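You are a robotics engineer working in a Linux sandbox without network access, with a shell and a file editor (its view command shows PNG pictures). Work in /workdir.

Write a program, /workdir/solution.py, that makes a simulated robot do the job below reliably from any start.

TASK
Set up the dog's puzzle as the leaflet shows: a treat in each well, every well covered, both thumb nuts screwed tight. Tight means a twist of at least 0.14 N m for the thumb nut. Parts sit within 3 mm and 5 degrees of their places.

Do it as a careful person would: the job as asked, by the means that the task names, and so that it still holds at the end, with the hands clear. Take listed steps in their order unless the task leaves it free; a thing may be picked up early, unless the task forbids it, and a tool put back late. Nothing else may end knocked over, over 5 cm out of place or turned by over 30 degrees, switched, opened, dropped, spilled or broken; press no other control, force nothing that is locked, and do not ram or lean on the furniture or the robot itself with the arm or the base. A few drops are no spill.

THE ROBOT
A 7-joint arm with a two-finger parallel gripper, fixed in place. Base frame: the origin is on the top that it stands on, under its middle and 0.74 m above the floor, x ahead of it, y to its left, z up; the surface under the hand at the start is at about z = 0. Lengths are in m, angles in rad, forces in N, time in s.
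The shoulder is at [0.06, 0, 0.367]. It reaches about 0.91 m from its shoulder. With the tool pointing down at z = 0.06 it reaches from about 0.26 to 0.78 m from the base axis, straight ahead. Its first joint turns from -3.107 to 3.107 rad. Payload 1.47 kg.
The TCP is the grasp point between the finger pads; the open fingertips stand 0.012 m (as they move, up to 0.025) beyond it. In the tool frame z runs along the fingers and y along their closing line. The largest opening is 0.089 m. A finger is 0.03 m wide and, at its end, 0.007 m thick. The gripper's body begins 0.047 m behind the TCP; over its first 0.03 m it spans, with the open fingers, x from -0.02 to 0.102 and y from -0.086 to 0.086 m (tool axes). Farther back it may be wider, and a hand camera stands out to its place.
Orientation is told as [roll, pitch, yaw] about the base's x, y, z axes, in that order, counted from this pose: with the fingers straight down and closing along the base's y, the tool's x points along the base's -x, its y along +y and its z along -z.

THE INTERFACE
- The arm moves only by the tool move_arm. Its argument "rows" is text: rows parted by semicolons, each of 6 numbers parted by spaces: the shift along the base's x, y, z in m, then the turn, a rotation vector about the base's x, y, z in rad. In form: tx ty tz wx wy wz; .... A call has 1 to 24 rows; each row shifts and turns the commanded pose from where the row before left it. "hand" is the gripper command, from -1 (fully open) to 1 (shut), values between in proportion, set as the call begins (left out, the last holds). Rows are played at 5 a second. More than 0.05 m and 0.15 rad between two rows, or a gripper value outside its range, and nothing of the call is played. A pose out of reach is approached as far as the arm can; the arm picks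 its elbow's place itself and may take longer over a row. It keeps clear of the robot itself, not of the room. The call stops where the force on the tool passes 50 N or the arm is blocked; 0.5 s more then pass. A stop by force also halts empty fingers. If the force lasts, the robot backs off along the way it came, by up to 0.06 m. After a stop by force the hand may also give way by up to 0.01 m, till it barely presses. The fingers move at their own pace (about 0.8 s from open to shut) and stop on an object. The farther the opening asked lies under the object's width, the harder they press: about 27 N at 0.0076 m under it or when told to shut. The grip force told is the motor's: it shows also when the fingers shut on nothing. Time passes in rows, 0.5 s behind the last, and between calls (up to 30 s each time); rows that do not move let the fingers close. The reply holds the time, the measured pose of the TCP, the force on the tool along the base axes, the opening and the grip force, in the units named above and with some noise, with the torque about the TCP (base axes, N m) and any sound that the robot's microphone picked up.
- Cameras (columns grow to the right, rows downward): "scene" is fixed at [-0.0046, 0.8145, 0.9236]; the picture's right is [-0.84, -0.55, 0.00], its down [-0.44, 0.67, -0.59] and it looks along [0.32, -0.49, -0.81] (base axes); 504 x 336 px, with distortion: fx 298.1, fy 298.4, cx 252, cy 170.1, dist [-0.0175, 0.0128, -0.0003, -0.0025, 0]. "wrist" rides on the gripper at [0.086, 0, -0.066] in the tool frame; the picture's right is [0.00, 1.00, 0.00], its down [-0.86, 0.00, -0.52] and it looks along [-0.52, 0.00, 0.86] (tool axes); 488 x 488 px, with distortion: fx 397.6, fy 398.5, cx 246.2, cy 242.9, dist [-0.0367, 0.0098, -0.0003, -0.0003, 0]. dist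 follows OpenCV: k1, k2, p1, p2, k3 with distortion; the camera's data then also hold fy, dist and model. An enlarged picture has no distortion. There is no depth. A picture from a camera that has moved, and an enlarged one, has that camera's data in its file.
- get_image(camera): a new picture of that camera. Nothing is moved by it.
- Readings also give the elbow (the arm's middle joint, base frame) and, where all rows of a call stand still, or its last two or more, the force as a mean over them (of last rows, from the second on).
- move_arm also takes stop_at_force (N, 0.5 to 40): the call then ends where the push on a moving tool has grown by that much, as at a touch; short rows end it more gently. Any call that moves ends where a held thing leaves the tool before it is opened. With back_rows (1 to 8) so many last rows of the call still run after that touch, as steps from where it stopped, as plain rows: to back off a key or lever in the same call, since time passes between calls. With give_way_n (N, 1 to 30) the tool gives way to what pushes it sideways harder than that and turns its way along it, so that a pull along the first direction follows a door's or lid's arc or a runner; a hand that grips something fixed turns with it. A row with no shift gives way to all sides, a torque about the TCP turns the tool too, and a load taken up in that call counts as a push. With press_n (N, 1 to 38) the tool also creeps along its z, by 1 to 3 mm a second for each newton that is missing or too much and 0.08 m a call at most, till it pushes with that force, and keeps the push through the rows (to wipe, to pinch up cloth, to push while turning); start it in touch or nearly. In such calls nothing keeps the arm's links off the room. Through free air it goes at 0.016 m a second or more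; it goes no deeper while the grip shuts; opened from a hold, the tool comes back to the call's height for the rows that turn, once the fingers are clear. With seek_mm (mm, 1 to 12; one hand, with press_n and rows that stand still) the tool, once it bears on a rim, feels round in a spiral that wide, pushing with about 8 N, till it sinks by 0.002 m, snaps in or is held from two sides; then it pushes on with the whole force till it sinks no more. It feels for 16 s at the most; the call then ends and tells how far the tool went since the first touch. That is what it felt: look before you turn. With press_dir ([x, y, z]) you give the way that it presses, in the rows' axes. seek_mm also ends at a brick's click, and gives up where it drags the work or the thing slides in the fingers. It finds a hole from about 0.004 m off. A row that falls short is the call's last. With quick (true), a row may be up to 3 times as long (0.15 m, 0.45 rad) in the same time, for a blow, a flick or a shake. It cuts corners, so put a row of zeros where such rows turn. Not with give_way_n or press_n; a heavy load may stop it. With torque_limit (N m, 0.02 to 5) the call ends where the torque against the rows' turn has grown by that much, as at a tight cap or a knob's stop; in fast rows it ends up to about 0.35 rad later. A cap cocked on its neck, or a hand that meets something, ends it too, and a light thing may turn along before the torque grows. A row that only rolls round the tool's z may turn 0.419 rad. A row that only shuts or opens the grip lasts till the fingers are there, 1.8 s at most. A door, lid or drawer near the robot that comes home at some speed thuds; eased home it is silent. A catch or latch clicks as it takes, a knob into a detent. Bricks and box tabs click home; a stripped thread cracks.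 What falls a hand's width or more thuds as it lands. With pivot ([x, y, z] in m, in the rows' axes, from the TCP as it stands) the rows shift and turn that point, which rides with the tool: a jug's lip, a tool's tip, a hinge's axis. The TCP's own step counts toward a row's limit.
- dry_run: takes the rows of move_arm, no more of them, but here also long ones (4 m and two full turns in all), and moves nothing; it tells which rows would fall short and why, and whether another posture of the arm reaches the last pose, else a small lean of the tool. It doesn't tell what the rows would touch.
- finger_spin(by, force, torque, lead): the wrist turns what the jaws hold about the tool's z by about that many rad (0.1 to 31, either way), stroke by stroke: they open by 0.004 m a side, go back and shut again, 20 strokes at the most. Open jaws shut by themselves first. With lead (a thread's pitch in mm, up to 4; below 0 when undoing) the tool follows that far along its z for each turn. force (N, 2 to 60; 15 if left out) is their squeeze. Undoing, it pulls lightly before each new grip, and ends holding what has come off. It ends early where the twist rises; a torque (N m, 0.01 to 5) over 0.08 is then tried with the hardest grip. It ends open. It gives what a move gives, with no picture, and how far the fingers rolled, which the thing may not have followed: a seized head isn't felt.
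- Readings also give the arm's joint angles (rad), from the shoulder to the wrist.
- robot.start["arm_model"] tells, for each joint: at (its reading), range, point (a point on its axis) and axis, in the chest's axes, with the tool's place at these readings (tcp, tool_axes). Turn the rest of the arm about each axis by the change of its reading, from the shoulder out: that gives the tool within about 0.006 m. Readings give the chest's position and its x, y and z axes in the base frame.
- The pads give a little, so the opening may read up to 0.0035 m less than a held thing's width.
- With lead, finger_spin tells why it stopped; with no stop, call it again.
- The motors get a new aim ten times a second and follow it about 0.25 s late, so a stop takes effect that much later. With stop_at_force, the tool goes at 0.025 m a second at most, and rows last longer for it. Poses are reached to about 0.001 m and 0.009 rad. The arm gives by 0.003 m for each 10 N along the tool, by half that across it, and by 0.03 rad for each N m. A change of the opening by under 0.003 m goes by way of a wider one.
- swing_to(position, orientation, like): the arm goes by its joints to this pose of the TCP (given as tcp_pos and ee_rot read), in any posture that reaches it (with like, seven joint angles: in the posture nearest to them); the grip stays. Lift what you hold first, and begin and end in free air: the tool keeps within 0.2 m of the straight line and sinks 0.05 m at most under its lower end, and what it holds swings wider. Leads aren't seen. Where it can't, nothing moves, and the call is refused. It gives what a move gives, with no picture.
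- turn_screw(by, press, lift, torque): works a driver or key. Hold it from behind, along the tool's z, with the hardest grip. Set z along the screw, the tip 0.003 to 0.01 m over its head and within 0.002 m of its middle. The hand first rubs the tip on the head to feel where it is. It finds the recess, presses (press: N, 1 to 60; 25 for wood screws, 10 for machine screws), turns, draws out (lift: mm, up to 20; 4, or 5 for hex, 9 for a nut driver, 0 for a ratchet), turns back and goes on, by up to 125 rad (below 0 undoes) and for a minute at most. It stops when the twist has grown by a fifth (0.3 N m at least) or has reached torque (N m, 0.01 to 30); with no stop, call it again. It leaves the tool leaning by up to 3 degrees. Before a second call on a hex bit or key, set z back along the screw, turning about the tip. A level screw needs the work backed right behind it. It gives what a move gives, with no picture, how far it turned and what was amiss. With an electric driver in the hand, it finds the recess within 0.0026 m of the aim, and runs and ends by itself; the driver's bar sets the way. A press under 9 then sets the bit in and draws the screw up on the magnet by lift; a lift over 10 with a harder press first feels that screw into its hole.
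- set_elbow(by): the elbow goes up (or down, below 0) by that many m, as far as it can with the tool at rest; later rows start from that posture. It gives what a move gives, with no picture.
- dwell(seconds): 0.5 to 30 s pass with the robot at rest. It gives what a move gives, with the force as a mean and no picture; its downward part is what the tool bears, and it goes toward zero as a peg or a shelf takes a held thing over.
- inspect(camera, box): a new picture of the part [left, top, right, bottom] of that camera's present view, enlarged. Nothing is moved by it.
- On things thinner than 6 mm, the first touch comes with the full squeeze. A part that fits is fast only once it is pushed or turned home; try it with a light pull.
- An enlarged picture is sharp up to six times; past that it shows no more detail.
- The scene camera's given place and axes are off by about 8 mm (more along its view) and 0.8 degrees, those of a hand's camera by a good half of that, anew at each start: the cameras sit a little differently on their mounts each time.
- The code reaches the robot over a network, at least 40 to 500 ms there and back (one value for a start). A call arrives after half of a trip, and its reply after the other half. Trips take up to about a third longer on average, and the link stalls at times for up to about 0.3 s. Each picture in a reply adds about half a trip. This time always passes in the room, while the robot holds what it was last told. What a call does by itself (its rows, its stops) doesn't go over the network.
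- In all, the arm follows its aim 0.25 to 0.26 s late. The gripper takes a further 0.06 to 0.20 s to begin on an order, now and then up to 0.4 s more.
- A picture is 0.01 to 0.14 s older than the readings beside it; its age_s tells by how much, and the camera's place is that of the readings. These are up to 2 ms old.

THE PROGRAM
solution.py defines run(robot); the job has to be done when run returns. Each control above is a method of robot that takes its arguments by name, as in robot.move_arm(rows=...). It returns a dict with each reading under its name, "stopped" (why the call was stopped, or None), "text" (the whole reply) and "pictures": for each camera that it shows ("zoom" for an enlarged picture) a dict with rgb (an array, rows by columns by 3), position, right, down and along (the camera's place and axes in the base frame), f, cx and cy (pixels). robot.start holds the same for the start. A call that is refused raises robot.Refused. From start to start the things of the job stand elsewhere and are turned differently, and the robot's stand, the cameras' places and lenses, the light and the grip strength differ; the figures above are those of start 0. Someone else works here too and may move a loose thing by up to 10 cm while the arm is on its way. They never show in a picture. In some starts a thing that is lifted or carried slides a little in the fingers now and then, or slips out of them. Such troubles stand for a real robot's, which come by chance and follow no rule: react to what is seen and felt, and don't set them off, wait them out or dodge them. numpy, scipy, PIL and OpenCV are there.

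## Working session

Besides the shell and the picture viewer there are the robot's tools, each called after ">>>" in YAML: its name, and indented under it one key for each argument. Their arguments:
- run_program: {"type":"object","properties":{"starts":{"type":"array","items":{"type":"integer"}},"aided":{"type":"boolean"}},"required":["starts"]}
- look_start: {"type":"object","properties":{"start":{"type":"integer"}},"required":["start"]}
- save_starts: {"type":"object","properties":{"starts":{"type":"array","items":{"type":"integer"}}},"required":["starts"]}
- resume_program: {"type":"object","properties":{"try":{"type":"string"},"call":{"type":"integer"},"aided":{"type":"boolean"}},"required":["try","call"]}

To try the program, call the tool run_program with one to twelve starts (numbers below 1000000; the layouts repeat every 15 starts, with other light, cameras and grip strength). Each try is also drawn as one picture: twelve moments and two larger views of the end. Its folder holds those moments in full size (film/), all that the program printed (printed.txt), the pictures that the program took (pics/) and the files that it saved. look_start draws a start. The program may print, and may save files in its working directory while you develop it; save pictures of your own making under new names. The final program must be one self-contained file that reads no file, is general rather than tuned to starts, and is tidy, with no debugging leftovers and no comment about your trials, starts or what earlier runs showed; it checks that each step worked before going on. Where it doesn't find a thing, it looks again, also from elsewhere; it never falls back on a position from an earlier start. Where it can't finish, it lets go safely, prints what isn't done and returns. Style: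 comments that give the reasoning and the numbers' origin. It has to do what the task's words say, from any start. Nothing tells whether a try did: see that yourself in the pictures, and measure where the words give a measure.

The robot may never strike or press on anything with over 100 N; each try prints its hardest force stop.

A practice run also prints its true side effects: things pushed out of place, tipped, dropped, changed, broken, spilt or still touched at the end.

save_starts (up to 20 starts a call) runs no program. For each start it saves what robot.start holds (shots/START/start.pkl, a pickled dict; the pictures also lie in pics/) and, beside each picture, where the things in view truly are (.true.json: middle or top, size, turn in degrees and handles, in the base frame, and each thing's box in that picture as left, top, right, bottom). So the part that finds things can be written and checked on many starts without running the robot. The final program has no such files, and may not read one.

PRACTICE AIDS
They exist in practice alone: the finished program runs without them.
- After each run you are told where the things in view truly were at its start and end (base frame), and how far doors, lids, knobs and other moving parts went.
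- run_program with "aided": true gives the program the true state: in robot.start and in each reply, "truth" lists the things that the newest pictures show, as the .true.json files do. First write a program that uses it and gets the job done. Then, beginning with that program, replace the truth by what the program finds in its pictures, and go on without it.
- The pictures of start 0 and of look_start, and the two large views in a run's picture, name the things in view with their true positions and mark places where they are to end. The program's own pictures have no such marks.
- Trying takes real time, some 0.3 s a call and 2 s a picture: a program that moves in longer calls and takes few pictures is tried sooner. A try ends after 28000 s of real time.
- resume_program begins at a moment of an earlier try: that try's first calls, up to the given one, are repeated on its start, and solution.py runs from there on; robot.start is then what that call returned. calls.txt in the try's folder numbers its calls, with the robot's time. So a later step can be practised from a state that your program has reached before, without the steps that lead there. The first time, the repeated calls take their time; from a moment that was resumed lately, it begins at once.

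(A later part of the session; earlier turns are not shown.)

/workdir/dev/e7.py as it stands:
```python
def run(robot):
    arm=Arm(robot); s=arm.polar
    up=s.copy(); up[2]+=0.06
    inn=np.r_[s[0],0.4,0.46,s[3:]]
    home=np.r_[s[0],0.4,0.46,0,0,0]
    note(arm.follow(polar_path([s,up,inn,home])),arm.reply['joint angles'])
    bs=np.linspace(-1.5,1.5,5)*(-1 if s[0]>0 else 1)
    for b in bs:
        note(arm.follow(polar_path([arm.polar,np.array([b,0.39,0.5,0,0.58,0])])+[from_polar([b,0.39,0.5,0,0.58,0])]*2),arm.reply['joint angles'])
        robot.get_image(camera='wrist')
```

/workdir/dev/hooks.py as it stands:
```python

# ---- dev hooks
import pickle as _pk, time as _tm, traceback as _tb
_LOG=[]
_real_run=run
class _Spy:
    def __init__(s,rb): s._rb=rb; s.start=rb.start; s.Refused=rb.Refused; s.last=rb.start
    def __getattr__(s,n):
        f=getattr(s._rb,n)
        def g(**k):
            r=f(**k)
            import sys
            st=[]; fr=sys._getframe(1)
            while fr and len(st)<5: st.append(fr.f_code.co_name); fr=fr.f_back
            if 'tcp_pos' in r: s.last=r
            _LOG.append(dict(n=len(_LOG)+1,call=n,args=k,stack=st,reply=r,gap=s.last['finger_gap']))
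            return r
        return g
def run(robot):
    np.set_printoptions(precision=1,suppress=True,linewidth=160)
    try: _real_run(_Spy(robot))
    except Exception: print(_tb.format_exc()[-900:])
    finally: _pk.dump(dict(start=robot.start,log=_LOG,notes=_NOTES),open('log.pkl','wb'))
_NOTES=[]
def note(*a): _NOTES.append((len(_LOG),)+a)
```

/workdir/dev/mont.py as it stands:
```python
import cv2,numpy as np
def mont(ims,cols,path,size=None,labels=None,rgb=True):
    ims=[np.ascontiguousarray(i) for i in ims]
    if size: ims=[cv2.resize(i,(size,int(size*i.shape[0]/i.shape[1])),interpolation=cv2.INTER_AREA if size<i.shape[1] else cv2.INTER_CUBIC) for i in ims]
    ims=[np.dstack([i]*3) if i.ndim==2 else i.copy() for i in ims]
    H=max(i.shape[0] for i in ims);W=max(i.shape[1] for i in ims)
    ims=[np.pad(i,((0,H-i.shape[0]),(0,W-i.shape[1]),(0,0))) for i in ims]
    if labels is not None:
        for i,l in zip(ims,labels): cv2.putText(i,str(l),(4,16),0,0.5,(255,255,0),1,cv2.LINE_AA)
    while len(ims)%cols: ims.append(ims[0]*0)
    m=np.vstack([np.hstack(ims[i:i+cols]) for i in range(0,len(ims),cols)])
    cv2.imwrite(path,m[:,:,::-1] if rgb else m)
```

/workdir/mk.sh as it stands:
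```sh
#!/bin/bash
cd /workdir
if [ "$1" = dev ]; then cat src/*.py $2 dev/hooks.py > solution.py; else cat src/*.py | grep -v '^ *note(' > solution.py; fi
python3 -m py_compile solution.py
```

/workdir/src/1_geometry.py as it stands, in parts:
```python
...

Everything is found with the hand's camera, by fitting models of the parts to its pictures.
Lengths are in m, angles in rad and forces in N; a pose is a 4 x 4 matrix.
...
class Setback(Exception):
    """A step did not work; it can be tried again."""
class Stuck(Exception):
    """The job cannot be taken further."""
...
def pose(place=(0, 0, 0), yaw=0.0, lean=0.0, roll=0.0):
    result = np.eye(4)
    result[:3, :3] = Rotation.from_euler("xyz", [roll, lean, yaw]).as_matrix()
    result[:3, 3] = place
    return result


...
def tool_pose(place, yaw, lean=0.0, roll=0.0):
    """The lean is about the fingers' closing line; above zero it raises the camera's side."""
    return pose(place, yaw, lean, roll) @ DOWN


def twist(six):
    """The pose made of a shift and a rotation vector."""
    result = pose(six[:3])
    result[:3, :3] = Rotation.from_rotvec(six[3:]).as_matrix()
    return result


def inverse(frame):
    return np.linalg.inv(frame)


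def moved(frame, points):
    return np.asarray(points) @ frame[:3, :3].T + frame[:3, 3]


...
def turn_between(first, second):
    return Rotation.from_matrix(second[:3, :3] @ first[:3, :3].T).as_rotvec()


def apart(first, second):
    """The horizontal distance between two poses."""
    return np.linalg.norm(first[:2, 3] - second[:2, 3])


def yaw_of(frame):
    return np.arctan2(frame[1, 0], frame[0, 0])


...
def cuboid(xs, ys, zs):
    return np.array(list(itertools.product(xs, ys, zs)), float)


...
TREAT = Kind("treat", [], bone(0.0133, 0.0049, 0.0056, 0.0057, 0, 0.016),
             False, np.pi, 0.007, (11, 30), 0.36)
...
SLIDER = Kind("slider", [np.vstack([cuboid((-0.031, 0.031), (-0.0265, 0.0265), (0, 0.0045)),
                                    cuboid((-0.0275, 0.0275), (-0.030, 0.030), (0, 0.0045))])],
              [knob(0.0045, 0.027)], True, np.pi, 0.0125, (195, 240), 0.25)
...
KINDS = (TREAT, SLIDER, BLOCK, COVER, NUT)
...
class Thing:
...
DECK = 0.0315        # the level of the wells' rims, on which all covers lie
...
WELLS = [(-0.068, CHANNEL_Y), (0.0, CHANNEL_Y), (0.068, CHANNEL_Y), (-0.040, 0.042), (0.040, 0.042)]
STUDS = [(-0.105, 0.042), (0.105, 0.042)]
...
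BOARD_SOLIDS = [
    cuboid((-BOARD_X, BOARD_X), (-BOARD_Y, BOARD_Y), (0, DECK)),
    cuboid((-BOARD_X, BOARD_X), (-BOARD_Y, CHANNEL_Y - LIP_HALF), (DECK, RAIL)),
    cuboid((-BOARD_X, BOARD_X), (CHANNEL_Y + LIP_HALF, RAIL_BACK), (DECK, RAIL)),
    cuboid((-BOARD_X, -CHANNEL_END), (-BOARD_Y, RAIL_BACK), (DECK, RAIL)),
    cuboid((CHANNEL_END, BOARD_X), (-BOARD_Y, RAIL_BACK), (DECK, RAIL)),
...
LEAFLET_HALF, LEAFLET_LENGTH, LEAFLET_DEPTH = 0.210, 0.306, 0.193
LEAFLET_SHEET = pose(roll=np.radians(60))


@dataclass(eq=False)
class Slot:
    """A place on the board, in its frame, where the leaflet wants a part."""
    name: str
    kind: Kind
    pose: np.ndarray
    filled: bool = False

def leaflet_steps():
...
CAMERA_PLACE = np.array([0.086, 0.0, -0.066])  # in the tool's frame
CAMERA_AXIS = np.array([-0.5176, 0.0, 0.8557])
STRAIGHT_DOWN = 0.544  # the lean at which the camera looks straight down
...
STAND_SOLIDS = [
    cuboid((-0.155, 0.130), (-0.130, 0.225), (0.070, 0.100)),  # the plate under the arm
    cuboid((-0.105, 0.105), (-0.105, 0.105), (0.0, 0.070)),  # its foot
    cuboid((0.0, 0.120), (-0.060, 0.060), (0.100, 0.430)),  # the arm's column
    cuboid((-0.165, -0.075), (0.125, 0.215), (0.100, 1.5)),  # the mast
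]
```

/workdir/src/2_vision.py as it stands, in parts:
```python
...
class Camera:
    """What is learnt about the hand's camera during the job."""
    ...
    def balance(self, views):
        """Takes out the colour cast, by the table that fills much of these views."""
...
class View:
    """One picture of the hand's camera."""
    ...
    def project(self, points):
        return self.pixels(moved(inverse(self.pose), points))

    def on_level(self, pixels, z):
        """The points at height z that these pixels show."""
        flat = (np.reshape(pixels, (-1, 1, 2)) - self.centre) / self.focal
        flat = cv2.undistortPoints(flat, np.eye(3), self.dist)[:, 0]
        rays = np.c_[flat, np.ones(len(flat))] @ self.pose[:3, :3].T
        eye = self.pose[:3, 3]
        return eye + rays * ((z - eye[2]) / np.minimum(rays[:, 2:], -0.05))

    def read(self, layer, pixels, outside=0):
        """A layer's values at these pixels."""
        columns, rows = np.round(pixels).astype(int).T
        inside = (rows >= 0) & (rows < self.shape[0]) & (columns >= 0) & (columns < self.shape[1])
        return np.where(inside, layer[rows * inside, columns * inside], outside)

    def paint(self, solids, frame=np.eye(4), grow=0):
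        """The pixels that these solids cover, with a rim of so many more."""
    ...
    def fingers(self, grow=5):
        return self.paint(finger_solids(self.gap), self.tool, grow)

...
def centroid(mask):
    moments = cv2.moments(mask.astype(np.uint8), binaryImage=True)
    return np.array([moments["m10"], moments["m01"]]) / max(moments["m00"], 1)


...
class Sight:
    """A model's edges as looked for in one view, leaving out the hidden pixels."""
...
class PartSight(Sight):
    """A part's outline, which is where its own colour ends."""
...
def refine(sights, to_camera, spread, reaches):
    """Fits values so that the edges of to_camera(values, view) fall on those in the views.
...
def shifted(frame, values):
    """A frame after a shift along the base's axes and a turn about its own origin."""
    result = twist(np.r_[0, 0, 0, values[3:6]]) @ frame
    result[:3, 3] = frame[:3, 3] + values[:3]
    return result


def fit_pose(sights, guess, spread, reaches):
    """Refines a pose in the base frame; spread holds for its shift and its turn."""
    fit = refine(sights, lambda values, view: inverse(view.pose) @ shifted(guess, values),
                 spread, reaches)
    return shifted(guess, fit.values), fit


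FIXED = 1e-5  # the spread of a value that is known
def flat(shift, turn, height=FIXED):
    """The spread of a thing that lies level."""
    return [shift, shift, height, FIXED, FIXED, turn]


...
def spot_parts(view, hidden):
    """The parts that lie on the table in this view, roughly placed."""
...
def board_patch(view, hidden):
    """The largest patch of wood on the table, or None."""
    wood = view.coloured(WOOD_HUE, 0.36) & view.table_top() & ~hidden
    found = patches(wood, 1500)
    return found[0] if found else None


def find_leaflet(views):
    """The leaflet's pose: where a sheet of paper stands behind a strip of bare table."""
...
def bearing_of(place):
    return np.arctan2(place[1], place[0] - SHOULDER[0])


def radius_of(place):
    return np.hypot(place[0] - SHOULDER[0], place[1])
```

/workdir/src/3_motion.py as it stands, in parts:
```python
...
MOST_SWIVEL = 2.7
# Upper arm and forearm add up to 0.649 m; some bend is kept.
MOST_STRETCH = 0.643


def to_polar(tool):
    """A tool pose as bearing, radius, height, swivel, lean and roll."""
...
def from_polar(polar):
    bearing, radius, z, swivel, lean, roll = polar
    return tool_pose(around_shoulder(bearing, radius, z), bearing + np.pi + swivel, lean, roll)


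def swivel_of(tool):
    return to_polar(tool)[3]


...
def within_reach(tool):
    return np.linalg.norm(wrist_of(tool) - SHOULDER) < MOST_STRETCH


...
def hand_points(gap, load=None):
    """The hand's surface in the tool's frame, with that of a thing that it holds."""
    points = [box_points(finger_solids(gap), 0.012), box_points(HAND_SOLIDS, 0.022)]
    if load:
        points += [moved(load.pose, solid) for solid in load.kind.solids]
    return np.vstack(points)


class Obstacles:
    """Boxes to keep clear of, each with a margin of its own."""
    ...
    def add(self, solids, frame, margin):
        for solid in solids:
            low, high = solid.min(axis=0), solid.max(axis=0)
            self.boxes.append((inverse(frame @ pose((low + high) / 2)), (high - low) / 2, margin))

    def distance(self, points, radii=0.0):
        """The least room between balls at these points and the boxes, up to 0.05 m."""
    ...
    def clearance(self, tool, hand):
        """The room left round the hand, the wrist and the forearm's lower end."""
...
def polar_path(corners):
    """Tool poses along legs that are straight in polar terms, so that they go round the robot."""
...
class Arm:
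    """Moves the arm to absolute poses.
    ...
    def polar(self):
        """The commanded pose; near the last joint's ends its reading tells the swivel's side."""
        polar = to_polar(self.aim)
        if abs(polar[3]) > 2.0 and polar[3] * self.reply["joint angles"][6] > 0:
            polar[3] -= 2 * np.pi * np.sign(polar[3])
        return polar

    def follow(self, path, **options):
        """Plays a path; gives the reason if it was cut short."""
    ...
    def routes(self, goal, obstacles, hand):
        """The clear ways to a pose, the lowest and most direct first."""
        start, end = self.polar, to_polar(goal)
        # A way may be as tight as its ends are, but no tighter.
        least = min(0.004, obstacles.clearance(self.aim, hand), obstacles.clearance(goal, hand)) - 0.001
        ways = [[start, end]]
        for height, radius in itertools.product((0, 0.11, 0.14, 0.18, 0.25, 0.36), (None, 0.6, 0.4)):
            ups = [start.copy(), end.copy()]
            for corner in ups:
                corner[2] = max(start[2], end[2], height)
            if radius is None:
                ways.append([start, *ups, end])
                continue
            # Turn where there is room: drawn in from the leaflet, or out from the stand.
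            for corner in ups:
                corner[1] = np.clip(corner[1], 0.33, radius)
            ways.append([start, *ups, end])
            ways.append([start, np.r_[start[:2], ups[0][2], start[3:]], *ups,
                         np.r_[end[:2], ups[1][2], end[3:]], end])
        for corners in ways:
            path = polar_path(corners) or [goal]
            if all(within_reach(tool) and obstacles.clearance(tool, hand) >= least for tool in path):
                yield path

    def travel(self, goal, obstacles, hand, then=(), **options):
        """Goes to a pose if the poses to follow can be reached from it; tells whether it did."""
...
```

```bash
cd /workdir; ls runs; cat > dev/t_survey.py <<'EOF'
import sys,pickle,time
sys.path.insert(0,'dev')
from mont import mont
exec(open('src/1_geometry.py').read()); exec(open('src/2_vision.py').read())
np.set_printoptions(precision=3,suppress=True,linewidth=160)
for s in sys.argv[1:]:
    L=pickle.load(open(f'runs/012_start{s}/log.pkl','rb'))
    print('==',s,[n[1:] for n in L['notes']][:2])
    cam=Camera(L['start']); views=[]; truth={}
    for e in L['log']:
        if e['call']=='get_image':
            views.append(View(e['reply']['pictures']['wrist'],cam,e['gap']))
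            for t in e['reply'].get('truth',[]): truth[t.get('name')+str(np.round(t.get('middle',t.get('top')),2))]=t
    if s==sys.argv[1]: print(list(truth.values())[:2])
    cam.balance(views); print('gains',cam.gains)
    t0=time.time(); lf,sc=find_leaflet(views); print('leaflet',moved(lf,[0,0.0965,0]),np.degrees(yaw_of(lf)),sc,time.time()-t0)
    ims=[]
    for v in views:
        hid=v.paint([moved(LEAFLET_SHEET,cuboid((-.21,.21),(0,.306),(0,0)))],lf,8)
        t0=time.time(); th=spot_parts(v,hid); bp=board_patch(v,hid)
        im=np.clip(v.rgb*cam.gains,0,255).astype(np.uint8).copy()
        cv2.drawContours(im,cv2.findContours(hid.astype(np.uint8),0,1)[0],-1,(255,0,255),1)
        if bp is not None: cv2.drawContours(im,cv2.findContours(bp.astype(np.uint8),0,1)[0],-1,(0,255,255),1)
        for t in th:
            cv2.drawContours(im,cv2.findContours(v.paint(t.kind.solids,t.pose).astype(np.uint8),0,1)[0],-1,(255,255,255),1)
            p=v.project(t.pose[None,:3,3])[0].astype(int); cv2.putText(im,f'{t.kind.name[:2]}{t.match:.2f}',tuple(p+8),0,0.4,(255,255,0),1)
        ims.append(im)
    mont(ims,3,f'my/sv{s}.png')
EOF
python3 dev/t_survey.py 0 5 6 11 12
```

```text
002_start1
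003_start1
004_start1
005_start1
006_start8
007_start8
008_start1
010_start4
011_start0
011_start10
011_start11
011_start12
011_start2
011_start5
011_start6
011_start9
012_start0
012_start11
012_start12
012_start5
012_start6
== 0 [(None, [0.691, -0.332, -0.606, 1.929, -0.19, 1.487, 0.175]), (None, [-0.335, -1.068, -0.632, 2.318, -0.93, 1.321, 0.721])]Traceback (most recent call last):
  File "/workdir/dev/t_survey.py", line 13, in <module>
    for t in e['reply'].get('truth',[]): truth[t.get('name')+str(np.round(t.get('middle',t.get('top')),2))]=t
                                                                 ~~~~~~~~^^^^^^^^^^^^^^^^^^^^^^^^^^^^^^^^
    return _wrapfunc(a, 'round', decimals=decimals, out=out)
    return _wrapit(obj, method, *args, **kwds)
    result = getattr(arr, method)(*args, **kwds)
TypeError: unsupported operand type(s) for *: 'NoneType' and 'float'
```

```bash
cd /workdir && python3 - <<'EOF'
import pickle
L=pickle.load(open('runs/012_start0/log.pkl','rb'))
for e in L['log']:
    if e['call']=='get_image' and e['reply'].get('truth'):
        print(e['reply'].keys()); print(e['reply']['truth'][:3]); break
print(L['start'].keys())
for t in L['start']['truth']: print({k:v for k,v in t.items() if k!='box'})
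EOF
```

```text
dict_keys(['stopped', 'text', 'taken', 'truth', 'pictures'])
[{'name': 'puzzle board', 'centre': [0.3, 0.297, 0.025], 'size': [0.26, 0.17, 0.05], 'yaw': -89.0, 'tilt': 0, 'foot_top_z': [0.0, 0.05]}, {'name': 'bone treat', 'centre': [0.223, 0.683, 0.008], 'size': [0.038, 0.021, 0.016], 'yaw': 106.0, 'tilt': 0, 'foot_top_z': [0.0, 0.016]}, {'name': 'bone treat', 'centre': [0.155, 0.23, 0.008], 'size': [0.038, 0.021, 0.016], 'yaw': 106.0, 'tilt': 0, 'foot_top_z': [0.0, 0.016]}]
dict_keys(['stopped', 'text', 'time', 'tcp_pos', 'ee_rot', 'wrist_force', 'torque', 'finger_gap', 'grasp_force', 'joint angles', 'elbow', 'chest position', 'chest axes', 'truth', 'pictures', 'arm_model'])
{'name': 'puzzle board', 'centre': [0.3, 0.297, 0.025], 'size': [0.26, 0.17, 0.05], 'yaw': -89.0, 'tilt': 0, 'foot_top_z': [0.0, 0.05]}
{'name': 'bone treat', 'centre': [0.223, 0.683, 0.008], 'size': [0.038, 0.021, 0.016], 'yaw': 106.0, 'tilt': 0, 'foot_top_z': [0.0, 0.016]}
{'name': 'bone treat', 'centre': [0.155, 0.23, 0.008], 'size': [0.038, 0.021, 0.016], 'yaw': 106.0, 'tilt': 0, 'foot_top_z': [0.0, 0.016]}
{'name': 'bone treat', 'centre': [0.222, 0.552, 0.012], 'size': [0.038, 0.021, 0.016], 'yaw': 90.0, 'tilt': 0, 'foot_top_z': [0.004, 0.02]}
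{'name': 'bone treat', 'centre': [0.157, 0.383, 0.008], 'size': [0.038, 0.021, 0.016], 'yaw': -61.0, 'tilt': 0, 'foot_top_z': [0.0, 0.016]}
{'name': 'bone treat', 'centre': [0.144, 0.493, 0.008], 'size': [0.038, 0.021, 0.016], 'yaw': 103.0, 'tilt': 0, 'foot_top_z': [0.0, 0.016]}
{'name': 'puzzle slider', 'centre': [0.449, -0.118, 0.014], 'size': [0.062, 0.06, 0.027], 'yaw': 28.0, 'tilt': 0, 'foot_top_z': [0.0, 0.027]}
{'name': 'swing cover', 'centre': [0.179, -0.131, 0.015], 'size': [0.11, 0.06, 0.029], 'yaw': 22.0, 'tilt': 0, 'foot_top_z': [0.0, 0.029]}
{'name': 'puzzle slider', 'centre': [0.212, 0.048, 0.014], 'size': [0.062, 0.06, 0.027], 'yaw': 122.0, 'tilt': 0, 'foot_top_z': [0.0, 0.027]}
{'name': 'swing cover', 'centre': [0.411, 0.042, 0.015], 'size': [0.11, 0.06, 0.029], 'yaw': 57.0, 'tilt': 0, 'foot_top_z': [0.0, 0.029]}
{'name': 'bone block', 'centre': [0.463, 0.222, 0.016], 'size': [0.066, 0.06, 0.031], 'yaw': -95.0, 'tilt': 0, 'foot_top_z': [0.0, 0.031]}
{'name': 'thumb nut', 'centre': [0.418, 0.679, 0.008], 'size': [0.03, 0.03, 0.016], 'yaw': -134.0, 'tilt': 0, 'foot_top_z': [0.0, 0.016]}
{'name': 'thumb nut', 'centre': [0.476, 0.461, 0.008], 'size': [0.03, 0.03, 0.016], 'yaw': -92.0, 'tilt': 0, 'foot_top_z': [0.0, 0.016]}
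```

```bash
cd /workdir && sed -i "s/for t in e\['reply'\].get('truth',\[\]): truth.*/for t in e['reply'].get('truth',[]): truth[t['name']+str(t['centre'])]=t/; s/if s==sys.argv\[1\]: print(list(truth.values())\[:2\])/print([(t['name'],t['centre'],t['yaw']) for t in truth.values() if 'leaf' in t['name']])/" dev/t_survey.py && python3 dev/t_survey.py 0 5 6 11 12
```

```text
== 0 [(None, [0.691, -0.332, -0.606, 1.929, -0.19, 1.487, 0.175]), (None, [-0.335, -1.068, -0.632, 2.318, -0.93, 1.321, 0.721])]
[]
gains [0.914 1.    0.965]
leaflet [0.626 0.371 0.   ] -90.34377467707859 1.1184495819939508 1.3506214618682861
== 5 [(None, [-0.164, -0.265, -0.19, 1.929, -0.051, 1.473, 0.049]), (None, [-0.845, -0.831, -0.429, 2.37, -0.545, 1.016, 0.428])]
[]
gains [0.979 1.    0.965]
leaflet [ 0.627 -0.25   0.   ] -91.90985931710279 1.6329476888532992 1.31734037399292
== 6 [(None, [-1.033, -0.264, -0.12, 1.932, -0.031, 1.471, 0.03]), (None, [-1.553, -0.731, 0.033, 2.395, 0.049, 0.902, -0.042])]
[]
gains [0.911 1.    1.023]
leaflet [0.655 0.212 0.   ] -46.760785060793964 1.5353490732334278 1.2138261795043945
== 11 [(None, [0.585, -0.278, 0.34, 1.927, 0.093, 1.478, -0.084]), (None, [0.942, -0.805, 0.375, 2.377, 0.459, 0.984, -0.36])]
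[]
gains [0.97  1.    0.954]
leaflet [0.383 0.619 0.   ] -1.0196544161832477 1.1464952451211434 1.1932003498077393
== 12 [(None, [2.101, 0.401, -2.354, 1.918, 0.281, 1.518, -0.26]), (None, [1.173, 0.784, -2.822, 2.384, 0.393, 0.958, -0.305])]
[]
gains [0.962 1.    0.966]
leaflet [0.62 0.06 0.  ] -43.07475657878555 1.6446268955866497 1.2873873710632324
```

View /workdir/my/sv0.png

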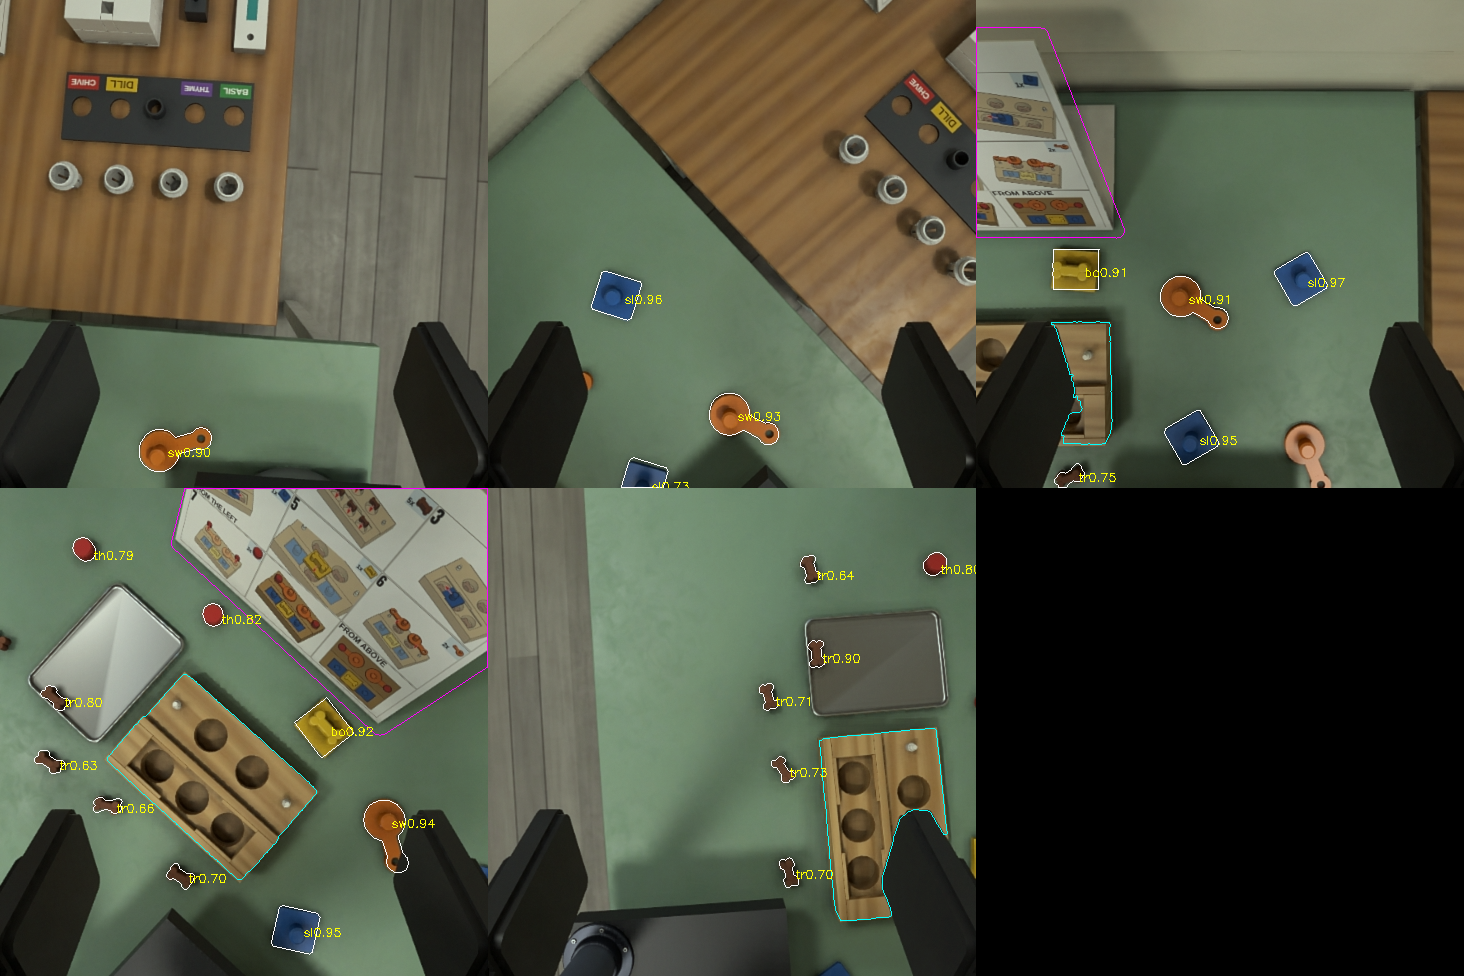

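View /workdir/my/sv11.png

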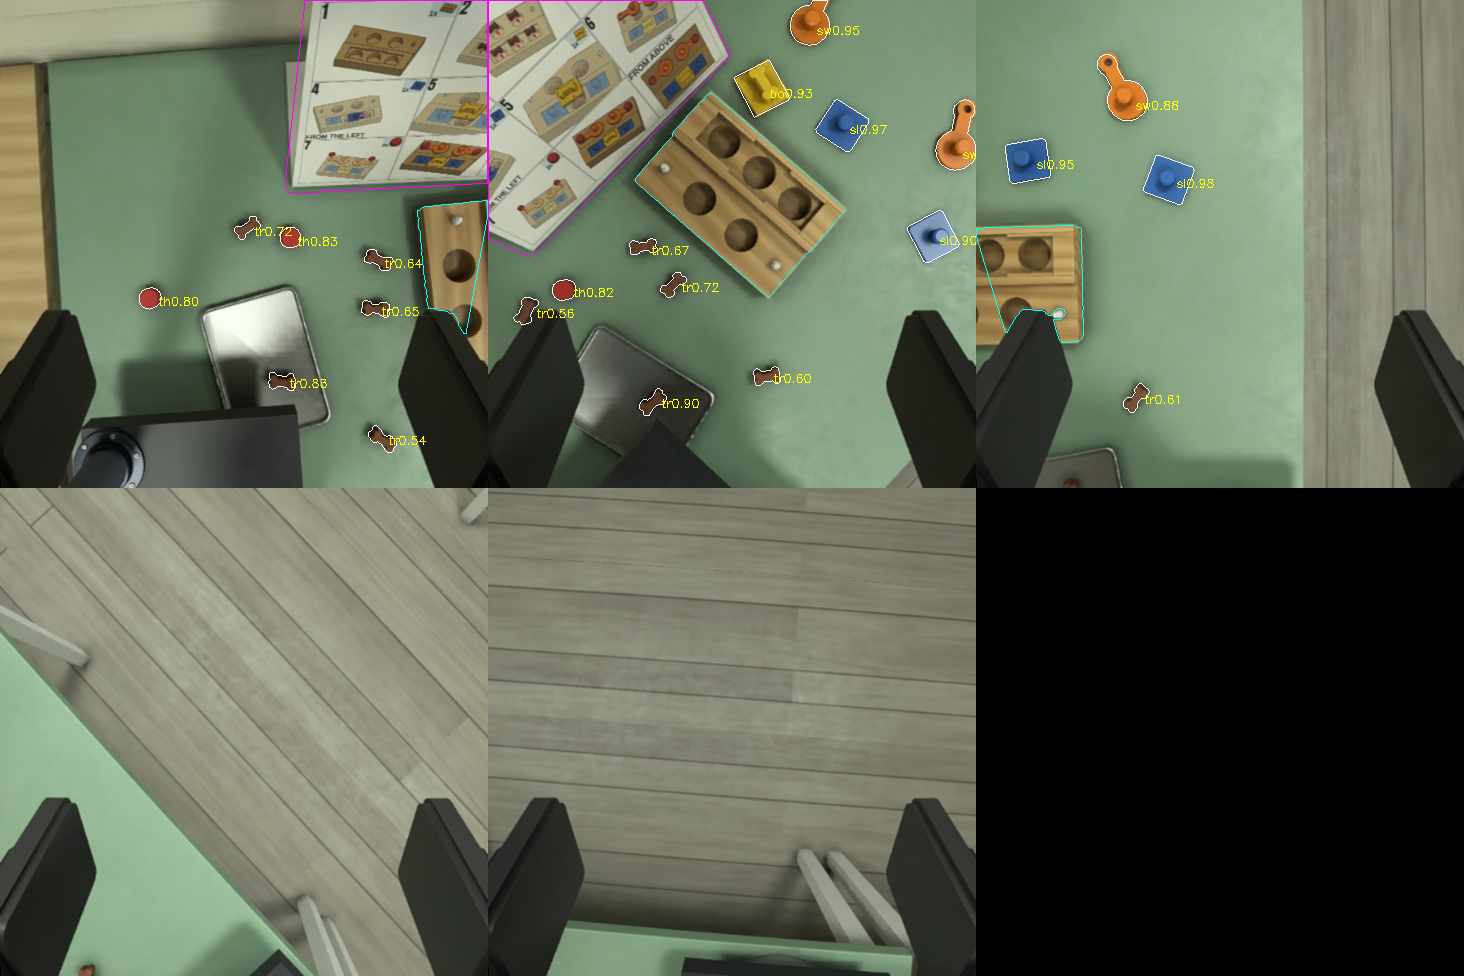

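```bash
cd /workdir && python3 - <<'EOF'
import json,glob,numpy as np
exec(open('src/1_geometry.py').read()); exec(open('src/2_vision.py').read())
for s in range(15):
    T={}
    for f in glob.glob(f'shots/{s}/**/*.true.json',recursive=True):
        d=json.load(open(f)); d=d if isinstance(d,list) else d.get('things',d)
        for t in d: T[t['name']+str(t['centre'])]=t
    b=[t for t in T.values() if 'board' in t['name']]
    if not b: print(s,'no board'); continue
    B=pose((*b[0]['centre'][:2],0),np.radians(b[0]['yaw']))
    P=moved(B,[(x,y,0) for x,y in WELLS+STUDS]); r=[radius_of(p) for p in P]
    rs=sorted((round(radius_of(t['centre']),2),t['name'].split()[-1]) for t in T.values() if 'board' not in t['name'])
    print(s,len(T),'board r %.2f-%.2f'%(min(r),max(r)),'bear %.0f'%np.degrees(bearing_of(B[:3,3])),[x for x in rs if x[0]<0.22 or x[0]>0.70])
EOF
```

```text
0 13 board r 0.30-0.49 bear 51 [(np.float64(0.16), 'slider'), (np.float64(0.18), 'cover'), (np.float64(0.77), 'nut')]
1 15 board r 0.21-0.42 bear -31 [(np.float64(0.2), 'tray'), (np.float64(0.74), 'cover'), (np.float64(0.77), 'block')]
2 12 board r 0.25-0.44 bear -6 [(np.float64(0.21), 'treat'), (np.float64(0.74), 'cover'), (np.float64(0.8), 'cover')]
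3 11 board r 0.33-0.52 bear -21 [(np.float64(0.2), 'treat'), (np.float64(0.71), 'cover')]
4 14 board r 0.32-0.49 bear 18 [(np.float64(0.16), 'slider'), (np.float64(0.17), 'cover'), (np.float64(0.19), 'slider'), (np.float64(0.76), 'nut'), (np.float64(0.79), 'nut')]
5 14 board r 0.26-0.40 bear -58 [(np.float64(0.77), 'cover'), (np.float64(0.78), 'cover')]
6 13 board r 0.46-0.65 bear -27 [(np.float64(0.18), 'nut'), (np.float64(0.76), 'cover'), (np.float64(0.77), 'slider')]
7 12 board r 0.33-0.52 bear -17 [(np.float64(0.16), 'nut'), (np.float64(0.71), 'cover')]
8 15 board r 0.31-0.49 bear -46 [(np.float64(0.74), 'block'), (np.float64(0.74), 'cover')]
9 12 board r 0.38-0.57 bear -58 [(np.float64(0.74), 'block'), (np.float64(0.79), 'cover')]
10 13 board r 0.33-0.50 bear 48 [(np.float64(0.18), 'treat'), (np.float64(0.76), 'cover')]
11 15 board r 0.41-0.59 bear 42 [(np.float64(0.81), 'cover')]
12 15 board r 0.33-0.48 bear -21 [(np.float64(0.17), 'treat'), (np.float64(0.19), 'tray'), (np.float64(0.2), 'treat'), (np.float64(0.74), 'cover'), (np.float64(0.77), 'cover')]
13 14 board r 0.30-0.49 bear 41 [(np.float64(0.21), 'treat'), (np.float64(0.82), 'cover')]
14 14 board r 0.31-0.50 bear -52 [(np.float64(0.73), 'slider')]
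```

```bash
cd /workdir && python3 - <<'EOF'
import re
p='src/1_geometry.py'; s=open(p).read()
s=s.replace('''LEAFLET_SHEET = pose(roll=np.radians(60))
''','''LEAFLET_SHEET = pose(roll=np.radians(60))
# In tiles, so that the sheet can be drawn into a picture even when it reaches behind the camera.
LEAFLET_TILES = [cuboid((x, x + LEAFLET_HALF / 2), (y, y + LEAFLET_LENGTH / 4), (-0.004, 0))
                 for x in LEAFLET_HALF * np.arange(-1, 1, 0.5)
                 for y in LEAFLET_LENGTH * np.arange(0, 1, 0.25)]
LEAFLET_BACKING = [
    cuboid((-LEAFLET_HALF, LEAFLET_HALF), (0, LEAFLET_DEPTH), (0, 0.006)),  # its foot
    cuboid((-1.5, 1.5), (LEAFLET_DEPTH + 0.01, 1.0), (0, 2.0)),  # the wall that it stands before
]
''')
open(p,'w').write(s)
p='src/3_motion.py'; s=open(p).read()
old=s[s.index("        ways = [[start, end]]\n"):s.index("            if radius is None:")]
new='''        # Only a short way may stay low: something may have been put in it unseen.
        ways = [[start, end]] if apart(self.aim, goal) < 0.03 else []
        for height, radius in itertools.product((TRAVEL, 0.15, 0.19, 0.25, 0.36), (None, 0.6, 0.4)):
            ups = [start.copy(), end.copy()]
            for corner in ups:
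                corner[2] = max(corner[2], height)
'''
s=s.replace(old,new)
s=s.replace('''MOST_STRETCH = 0.643
''','''MOST_STRETCH = 0.643
# At this height of the TCP a carried part passes 0.02 m over the knobs on the board.
TRAVEL = 0.12
''')
open(p,'w').write(s)
EOF
cat > src/4_scene.py <<'EOF'


# ------------------------------------------------------------------------------------ scene
TABLE_SOLID = cuboid((-2, 2), (-2, 2), (-1, 0))


def aimed(target, distance, swivel, lean):
    """The tool pose in which the camera looks at a point from that far."""
    tool = tool_pose((0, 0, 0), bearing_of(target) + np.pi + swivel, lean)
    tool[:3, 3] = target - tool[:3, :3] @ (CAMERA_PLACE + distance * CAMERA_AXIS)
    return tool


class Scene:
    """What is known of the table, kept up to date by looking."""

    def __init__(self, robot, arm):
        self.robot, self.arm = robot, arm
        self.camera = Camera(robot.start)
        self.slots = leaflet_steps()
        self.leaflet = self.board = None
        self.loose = []     # the parts that lie on the table
        self.held = None    # the part in the hand, posed in the tool's frame
        self.overview = []  # the views of the last survey

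    def picture(self):
        reply = self.robot.get_image(camera="wrist")
        return View(reply["pictures"]["wrist"], self.camera, self.arm.gap)

    def fitted(self):
        return [Thing(slot.kind, self.board @ slot.pose) for slot in self.slots if slot.filled]

    def fixtures(self):
        """The robot's stand, the leaflet and the wall."""
        obstacles = Obstacles()
        obstacles.add(STAND_SOLIDS, np.eye(4), 0.004)
        if self.leaflet is not None:
            # The survey places the leaflet to about a centimetre.
            obstacles.add([np.vstack(LEAFLET_TILES)], self.leaflet @ LEAFLET_SHEET, 0.012)
            obstacles.add(LEAFLET_BACKING, self.leaflet, 0.004)
        return obstacles

    def obstacles(self, skip=None):
        obstacles = self.fixtures()
        obstacles.add([TABLE_SOLID], np.eye(4), -0.004)
        if self.board is not None:
            obstacles.add(BOARD_SOLIDS, self.board, -0.002)
            for thing in self.fitted():
                obstacles.add(thing.kind.solids, thing.pose, 0.0)
        for thing in self.loose:
            if thing is not skip:
                obstacles.add(thing.kind.solids, thing.pose, 0.003)
        return obstacles

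    def hand(self, gap=None):
        return hand_points(self.arm.gap if gap is None else gap, self.held)

    def foreground(self, view):
        """The pixels of the hand, its load, the stand and the leaflet with its drawn parts."""
        mask = view.fingers() | view.paint(STAND_SOLIDS[:1], grow=3)
        if self.leaflet is not None:
            mask |= view.paint(LEAFLET_TILES, self.leaflet @ LEAFLET_SHEET, 6)
        if self.held:
            mask |= view.paint(self.held.kind.solids, view.tool @ self.held.pose, 8)
        return mask

    def off_table(self, view):
        """The pixels in which nothing can be seen lying on the table."""
        mask = self.foreground(view)
        if self.board is not None:
            mask |= view.paint(BOARD_SOLIDS, self.board, 4) | self.on_board(view)
        return mask

    def on_board(self, view, skip=None):
        """The pixels of the parts that have been fitted; the treats lie below the rims."""
        mask = np.zeros(view.shape, bool)
        for slot in self.slots:
            if slot.filled and slot is not skip and slot.kind is not TREAT:
                mask |= view.paint(slot.kind.solids, self.board @ slot.pose, 3)
        return mask

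    def look_at(self, target, distance=0.26, swivel=None, lean=0.35):
        """A view of a point, as nearly from that side and at that lean as there is room for."""
        obstacles, fixtures, hand = self.obstacles(), self.fixtures(), self.hand()
        wanted = np.clip(self.arm.polar[3], -1.5, 1.5) if swivel is None else swivel
        choices = itertools.product(wanted + np.arange(-2, 2.1, 0.5), lean + np.arange(-0.6, 0.61, 0.2))
        for turn, tilt in sorted(choices, key=lambda c: abs(c[0] - wanted) + 3 * abs(c[1] - lean)):
            tool = aimed(target, distance, turn, tilt)
            sight_line = np.linspace(moved(tool, CAMERA_PLACE), target, 14)[:-2]
            if (abs(swivel_of(tool)) < MOST_SWIVEL and within_reach(tool)
                    and obstacles.clearance(tool, hand) > 0.02 and fixtures.distance(sight_line) > 0.012
                    and self.arm.travel(tool, obstacles, hand)):
                return self.picture()
        raise Setback("there is no place to look from")

    def survey(self, again=0):
        """Looks over the table from high up; each repeat does so from other places."""
        arm = self.arm
        if self.leaflet is None:
            # Nothing is known yet: rise, and draw in over the stand, before turning the hand.
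            start = arm.polar
            above = start + (0, 0, 0.06, 0, 0, 0)
            drawn_in = np.r_[start[0], 0.4, 0.46, start[3:]]
            arm.follow(polar_path([start, above, drawn_in, np.r_[drawn_in[:3], 0, 0, 0]]))
        # From 0.5 m up five views overlap and show the half circle that the arm reaches.
        radius, z, lean = ((0.39, 0.5, 0.58), (0.36, 0.42, 0.25), (0.42, 0.42, 0.8))[again % 3]
        bearings = np.linspace(-1.5, 1.5, 5) if again == 0 else np.linspace(-1.8, 1.8, 8)
        views = []
        for bearing in bearings[::-1] if arm.polar[0] > 0 else bearings:
            if arm.travel(from_polar([bearing, radius, z, 0, lean, 0]), self.obstacles(), self.hand()):
                views.append(self.picture())
        if not views:
            raise Setback("there is no place to look from")
        self.overview = views
        if self.leaflet is None:
            self.camera.balance(views)
            leaflet, score = find_leaflet(views)
            note("leaflet", leaflet, score)
            if score < 0.5:
                raise Setback("the leaflet was not found")
            self.leaflet = leaflet

    def board_sight(self, view):
        return Sight(view, self.foreground(view) | self.on_board(view))

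    def find_board(self, views):
        """Finds the board anew, as the largest patch of wood in these views."""
        found = [(board_patch(view, self.foreground(view)), view) for view in views]
        found = [(patch, view) for patch, view in found if patch is not None]
        if not found:
            raise Setback("the board was not found")
        patch, view = max(found, key=lambda pair: pair[0].sum())
        for _ in range(3):
            view = self.look_at(view.on_level(centroid(patch), DECK)[0], 0.44, 0.0, STRAIGHT_DOWN)
            patch = board_patch(view, self.foreground(view))
            if patch is None:
                break
            fits = [fit_pose([self.board_sight(view)], guess, [0.02, 0.02, 0.006, 0.01, 0.01, 0.1],
                             (0.012, 0.008, 0.005, 0.003, 0.002))
                    for guess in board_guesses(view, patch)]
            board, fit = min(fits, key=lambda pair: pair[1].misfit)
            note("board", board, [f[1] for f in fits])
            if fit.share > 0.6:
                self.board = pose((*board[:2, 3], 0), yaw_of(board))
                return view
        raise Setback("the board was not found")

    def calibrate(self, first):
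        """Finds how the camera sits on the hand, from views of the board from several sides."""
        middle = moved(self.board, (0, 0, DECK))
        views = [first] + [self.look_at(middle, distance, swivel, lean) for distance, swivel, lean in (
            (0.30, -1.5, 0.15), (0.27, -0.5, 0.75), (0.27, 0.5, 0.0), (0.30, 1.5, 0.55))]
        sights = [self.board_sight(view) for view in views]
        # The mount is told to be off by about 5 mm and half a degree. The table is level.
        spread = np.r_[[0.005] * 3, [0.01] * 3, flat(0.01, 0.03, 0.001)]
        guess, error = self.board, self.camera.error
        fit = refine(sights, lambda values, view: inverse(view.given @ error @ twist(values[:6]))
                     @ shifted(guess, values[6:]), spread, (0.012, 0.008, 0.005, 0.003, 0.0015, 0.001))
        note("calibration", fit)
        if fit.share < 0.6:
            raise Setback("the views of the board do not agree")
        self.camera.error = error @ twist(fit.values[:6])
        self.board = shifted(guess, fit.values[6:])

    def explore(self):
        """Finds the leaflet, the board, the camera's true place and the parts."""
        for again in range(3):
            try:
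                self.survey(again)
                self.calibrate(self.find_board(self.overview))
                for view in self.overview:
                    self.notice(view)
                return
            except Setback as setback:
                note("setback", str(setback))
                reason = setback
        raise Stuck(reason)

    def track_board(self, view):
        """Refines the board's pose in a view; tells whether it is still about where it was."""
        board, fit = fit_pose([self.board_sight(view)], self.board, flat(0.003, 0.015), (0.003, 0.0015, 0.001))
        note("track", board, fit)
        if fit.share < 0.5:
            return False
        self.board = board
        return True

    def notice(self, view):
        """Brings the list of loose parts up to date with a view; gives those that it shows."""
        hidden = self.off_table(view)
        shown = []
        for thing in spot_parts(view, hidden):
            known = [old for old in self.loose
                     if old.kind is thing.kind and apart(old.pose, thing.pose) < 0.025]
            if not known:
                self.loose.append(thing)
            elif thing.match > min(known[0].match, 0.6):
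                known[0].pose, known[0].match = thing.pose, thing.match
            shown.append(known[0] if known else thing)
        # Glare can hide a part's colour, so it is only dropped where bare table shows instead.
        for thing in list(self.loose):
            place = view.paint(thing.kind.solids, thing.pose) & ~hidden
            if thing not in shown and place.sum() > 100 and view.table[place].mean() > 0.75:
                self.loose.remove(thing)
        return shown

    def measure(self, thing, views):
        """Refines the pose of a part on the table; tells whether it fits these views."""
        kind = thing.kind
        sights = [PartSight(view, self.off_table(view), kind) for view in views]
        # Two views also tell its height, which matters for a part on the tray.
        spread = flat(0.01, 0.3 if kind.symmetry else FIXED, 0.003 if len(views) > 1 else FIXED)
        # A slider is only 2 mm longer than wide, too little for the rough pose to tell.
        guesses = [thing.pose @ pose(yaw=turn) for turn in (0, np.pi / 2)[:1 + (kind is SLIDER)]]
        fits = [fit_pose(sights, guess, spread, (0.004, 0.002, 0.001, 0.001)) for guess in guesses]
        found, fit = min(fits, key=lambda pair: pair[1].misfit)
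        note("measure", kind.name, found, [f[1] for f in fits])
        if fit.share < 0.5:
            return False
        thing.pose = found
        return True

    def examine(self, thing, side=None):
        """A close view of a loose part, or of one of its kind near its place, and that part."""
        for _ in range(3):
            place = moved(thing.pose, (0, 0, 0.01))
            view = self.look_at(place, swivel=side)
            shown = [other for other in self.notice(view) if other.kind is thing.kind]
            nearest = min(shown, key=lambda other: apart(other.pose, pose(place)), default=None)
            if nearest is None:
                break
            thing = nearest
            if apart(thing.pose, pose(place)) < 0.04:
                if self.measure(thing, [view]):
                    return thing, view
                break
        raise Setback(f"the {thing.kind.name} was not found where it had been")

    def measure_held(self, view):
        """Refines the held part's pose in the hand; tells whether it is still there."""
        held = self.held
        sight = PartSight(view, view.fingers(4), held.kind)
        # The pads fix it along and about all but their own plane; a round handle can also roll.
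        spread = [0.004, 0.0005, 0.002, 0.005, 0.08, 0.1 if held.kind.symmetry else FIXED]
        to_camera = inverse(self.camera.mount)
        fit = refine([sight], lambda values, _: to_camera @ shifted(held.pose, values),
                     spread, (0.005, 0.0025, 0.001, 0.0006))
        note("held", held.kind.name, shifted(held.pose, fit.values), fit)
        if fit.share < 0.4:
            return False
        held.pose = shifted(held.pose, fit.values)
        return True
EOF
cat >> src/2_vision.py <<'EOF'


def board_guesses(view, patch):
    """The two poses, half a turn apart, of the rectangle round a patch of wood."""
    corners = view.on_level(cv2.findNonZero(patch.astype(np.uint8))[:, 0], DECK)[:, :2]
    middle, (length, width), degrees = cv2.minAreaRect(corners.astype(np.float32))
    yaw = np.radians(degrees + 90 * (width > length))
    return [pose((*middle, 0), yaw + turn) for turn in (0, np.pi)]
EOF
cat > dev/e8.py <<'EOF'
def run(robot):
    arm=Arm(robot); scene=Scene(robot,arm)
    scene.explore()
    print('err',1000*scene.camera.error[:3,3],1000*turn_between(np.eye(4),scene.camera.error))
    print('board',1000*scene.board[:3,3],np.degrees(yaw_of(scene.board)))
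    print([t.kind.name[:2] for t in scene.loose])
    for kind in KINDS:
        for t in [t for t in scene.loose if t.kind is kind][:2]:
            try:
                t,v=scene.examine(t); print(kind.name,1000*t.pose[:3,3],round(np.degrees(yaw_of(t.pose)),1))
            except Setback as e: print(e)
EOF
./mk.sh dev dev/e8.py
```

```text
(no output)
```

>>> run_program:
  starts: [0]
  aided: true

```text
start 0: the program crashed; ended at 104 s after 61 calls; force stops 0; side effects: none; picture: runs/013_start0/film.png
truly, at the start (base frame, m): puzzle board middle [0.3, 0.297, 0.025], turned -89.0 degrees; bone treat middle [0.223, 0.683, 0.008], turned 106.0 degrees; bone treat middle [0.155, 0.23, 0.008], turned 106.0 degrees; bone treat middle [0.222, 0.552, 0.012], turned 90.0 degrees; bone treat middle [0.157, 0.383, 0.008], turned -61.0 degrees; bone treat middle [0.144, 0.493, 0.008], turned 103.0 degrees; puzzle slider middle [0.449, -0.118, 0.014], turned 28.0 degrees; swing cover middle [0.179, -0.131, 0.015], turned 22.0 degrees; puzzle slider middle [0.212, 0.048, 0.014], turned 122.0 degrees; swing cover middle [0.411, 0.042, 0.015], turned 57.0 degrees; bone block middle [0.463, 0.222, 0.016], turned -95.0 degrees; thumb nut middle [0.418, 0.679, 0.008], turned -134.0 degrees; thumb nut middle [0.476, 0.461, 0.008], turned -92.0 degrees
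truly, at the end (base frame, m): puzzle board middle [0.3, 0.297, 0.025], turned -89.0 degrees; bone treat middle [0.223, 0.683, 0.008], turned 106.0 degrees; bone treat middle [0.155, 0.23, 0.008], turned 106.0 degrees; bone treat middle [0.222, 0.552, 0.012], turned 90.0 degrees; bone treat middle [0.157, 0.383, 0.008], turned -61.0 degrees; bone treat middle [0.144, 0.493, 0.008], turned 103.0 degrees; puzzle slider middle [0.449, -0.118, 0.014], turned 28.0 degrees; swing cover middle [0.179, -0.131, 0.015], turned 22.0 degrees; puzzle slider middle [0.212, 0.048, 0.014], turned 122.0 degrees; swing cover middle [0.411, 0.042, 0.015], turned 57.0 degrees; bone block middle [0.463, 0.222, 0.016], turned -95.0 degrees; thumb nut middle [0.418, 0.679, 0.008], turned -134.0 degrees; thumb nut middle [0.476, 0.461, 0.008], turned -92.0 degrees; dog puzzle leaflet middle [0.621, 0.376, 0.133], turned -90.0 degrees; treat tray middle [0.313, 0.533, 0.005], turned -90.0 degrees
err [ 0.3 -0.8 -1.9] [-8.2 -5.2 -2.7]
board [300.9 298.4  -0.1] -88.90844530952855
['sw', 'sl', 'sl', 'tr', 'bo', 'sw', 'tr', 'tr', 'tr', 'th', 'th', 'tr']
treat [155.6 231.2  -0. ] 106.3
treat [222.6 552.6   0. ] 90.3
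slider [ 449.2 -116.6   -0. ] 28.5
slider [212.6  49.2   0. ] 122.0
bone block [463.8 223.3   0. ] 85.8
swing cover [ 202.2 -120.6    0. ] -157.8
swing cover [424.6  64.    0. ] -122.7
thumb nut [418.3 680.4  -0. ] -0.0
thumb nut [476.5 462.2  -0. ] -0.0
Traceback (most recent call last):
  File "solution.py", line 1226, in run
    finally: _pk.dump(dict(start=robot.start,log=_LOG,notes=_NOTES),open('log.pkl','wb'))
             ~~~~~~~~^^^^^^^^^^^^^^^^^^^^^^^^^^^^^^^^^^^^^^^^^^^^^^^^^^^^^^^^^^^^^^^^^^^^
_pickle.PicklingError: Can't pickle <class '<run_path>.Fit'>: import of module '<run_path>' failed
```

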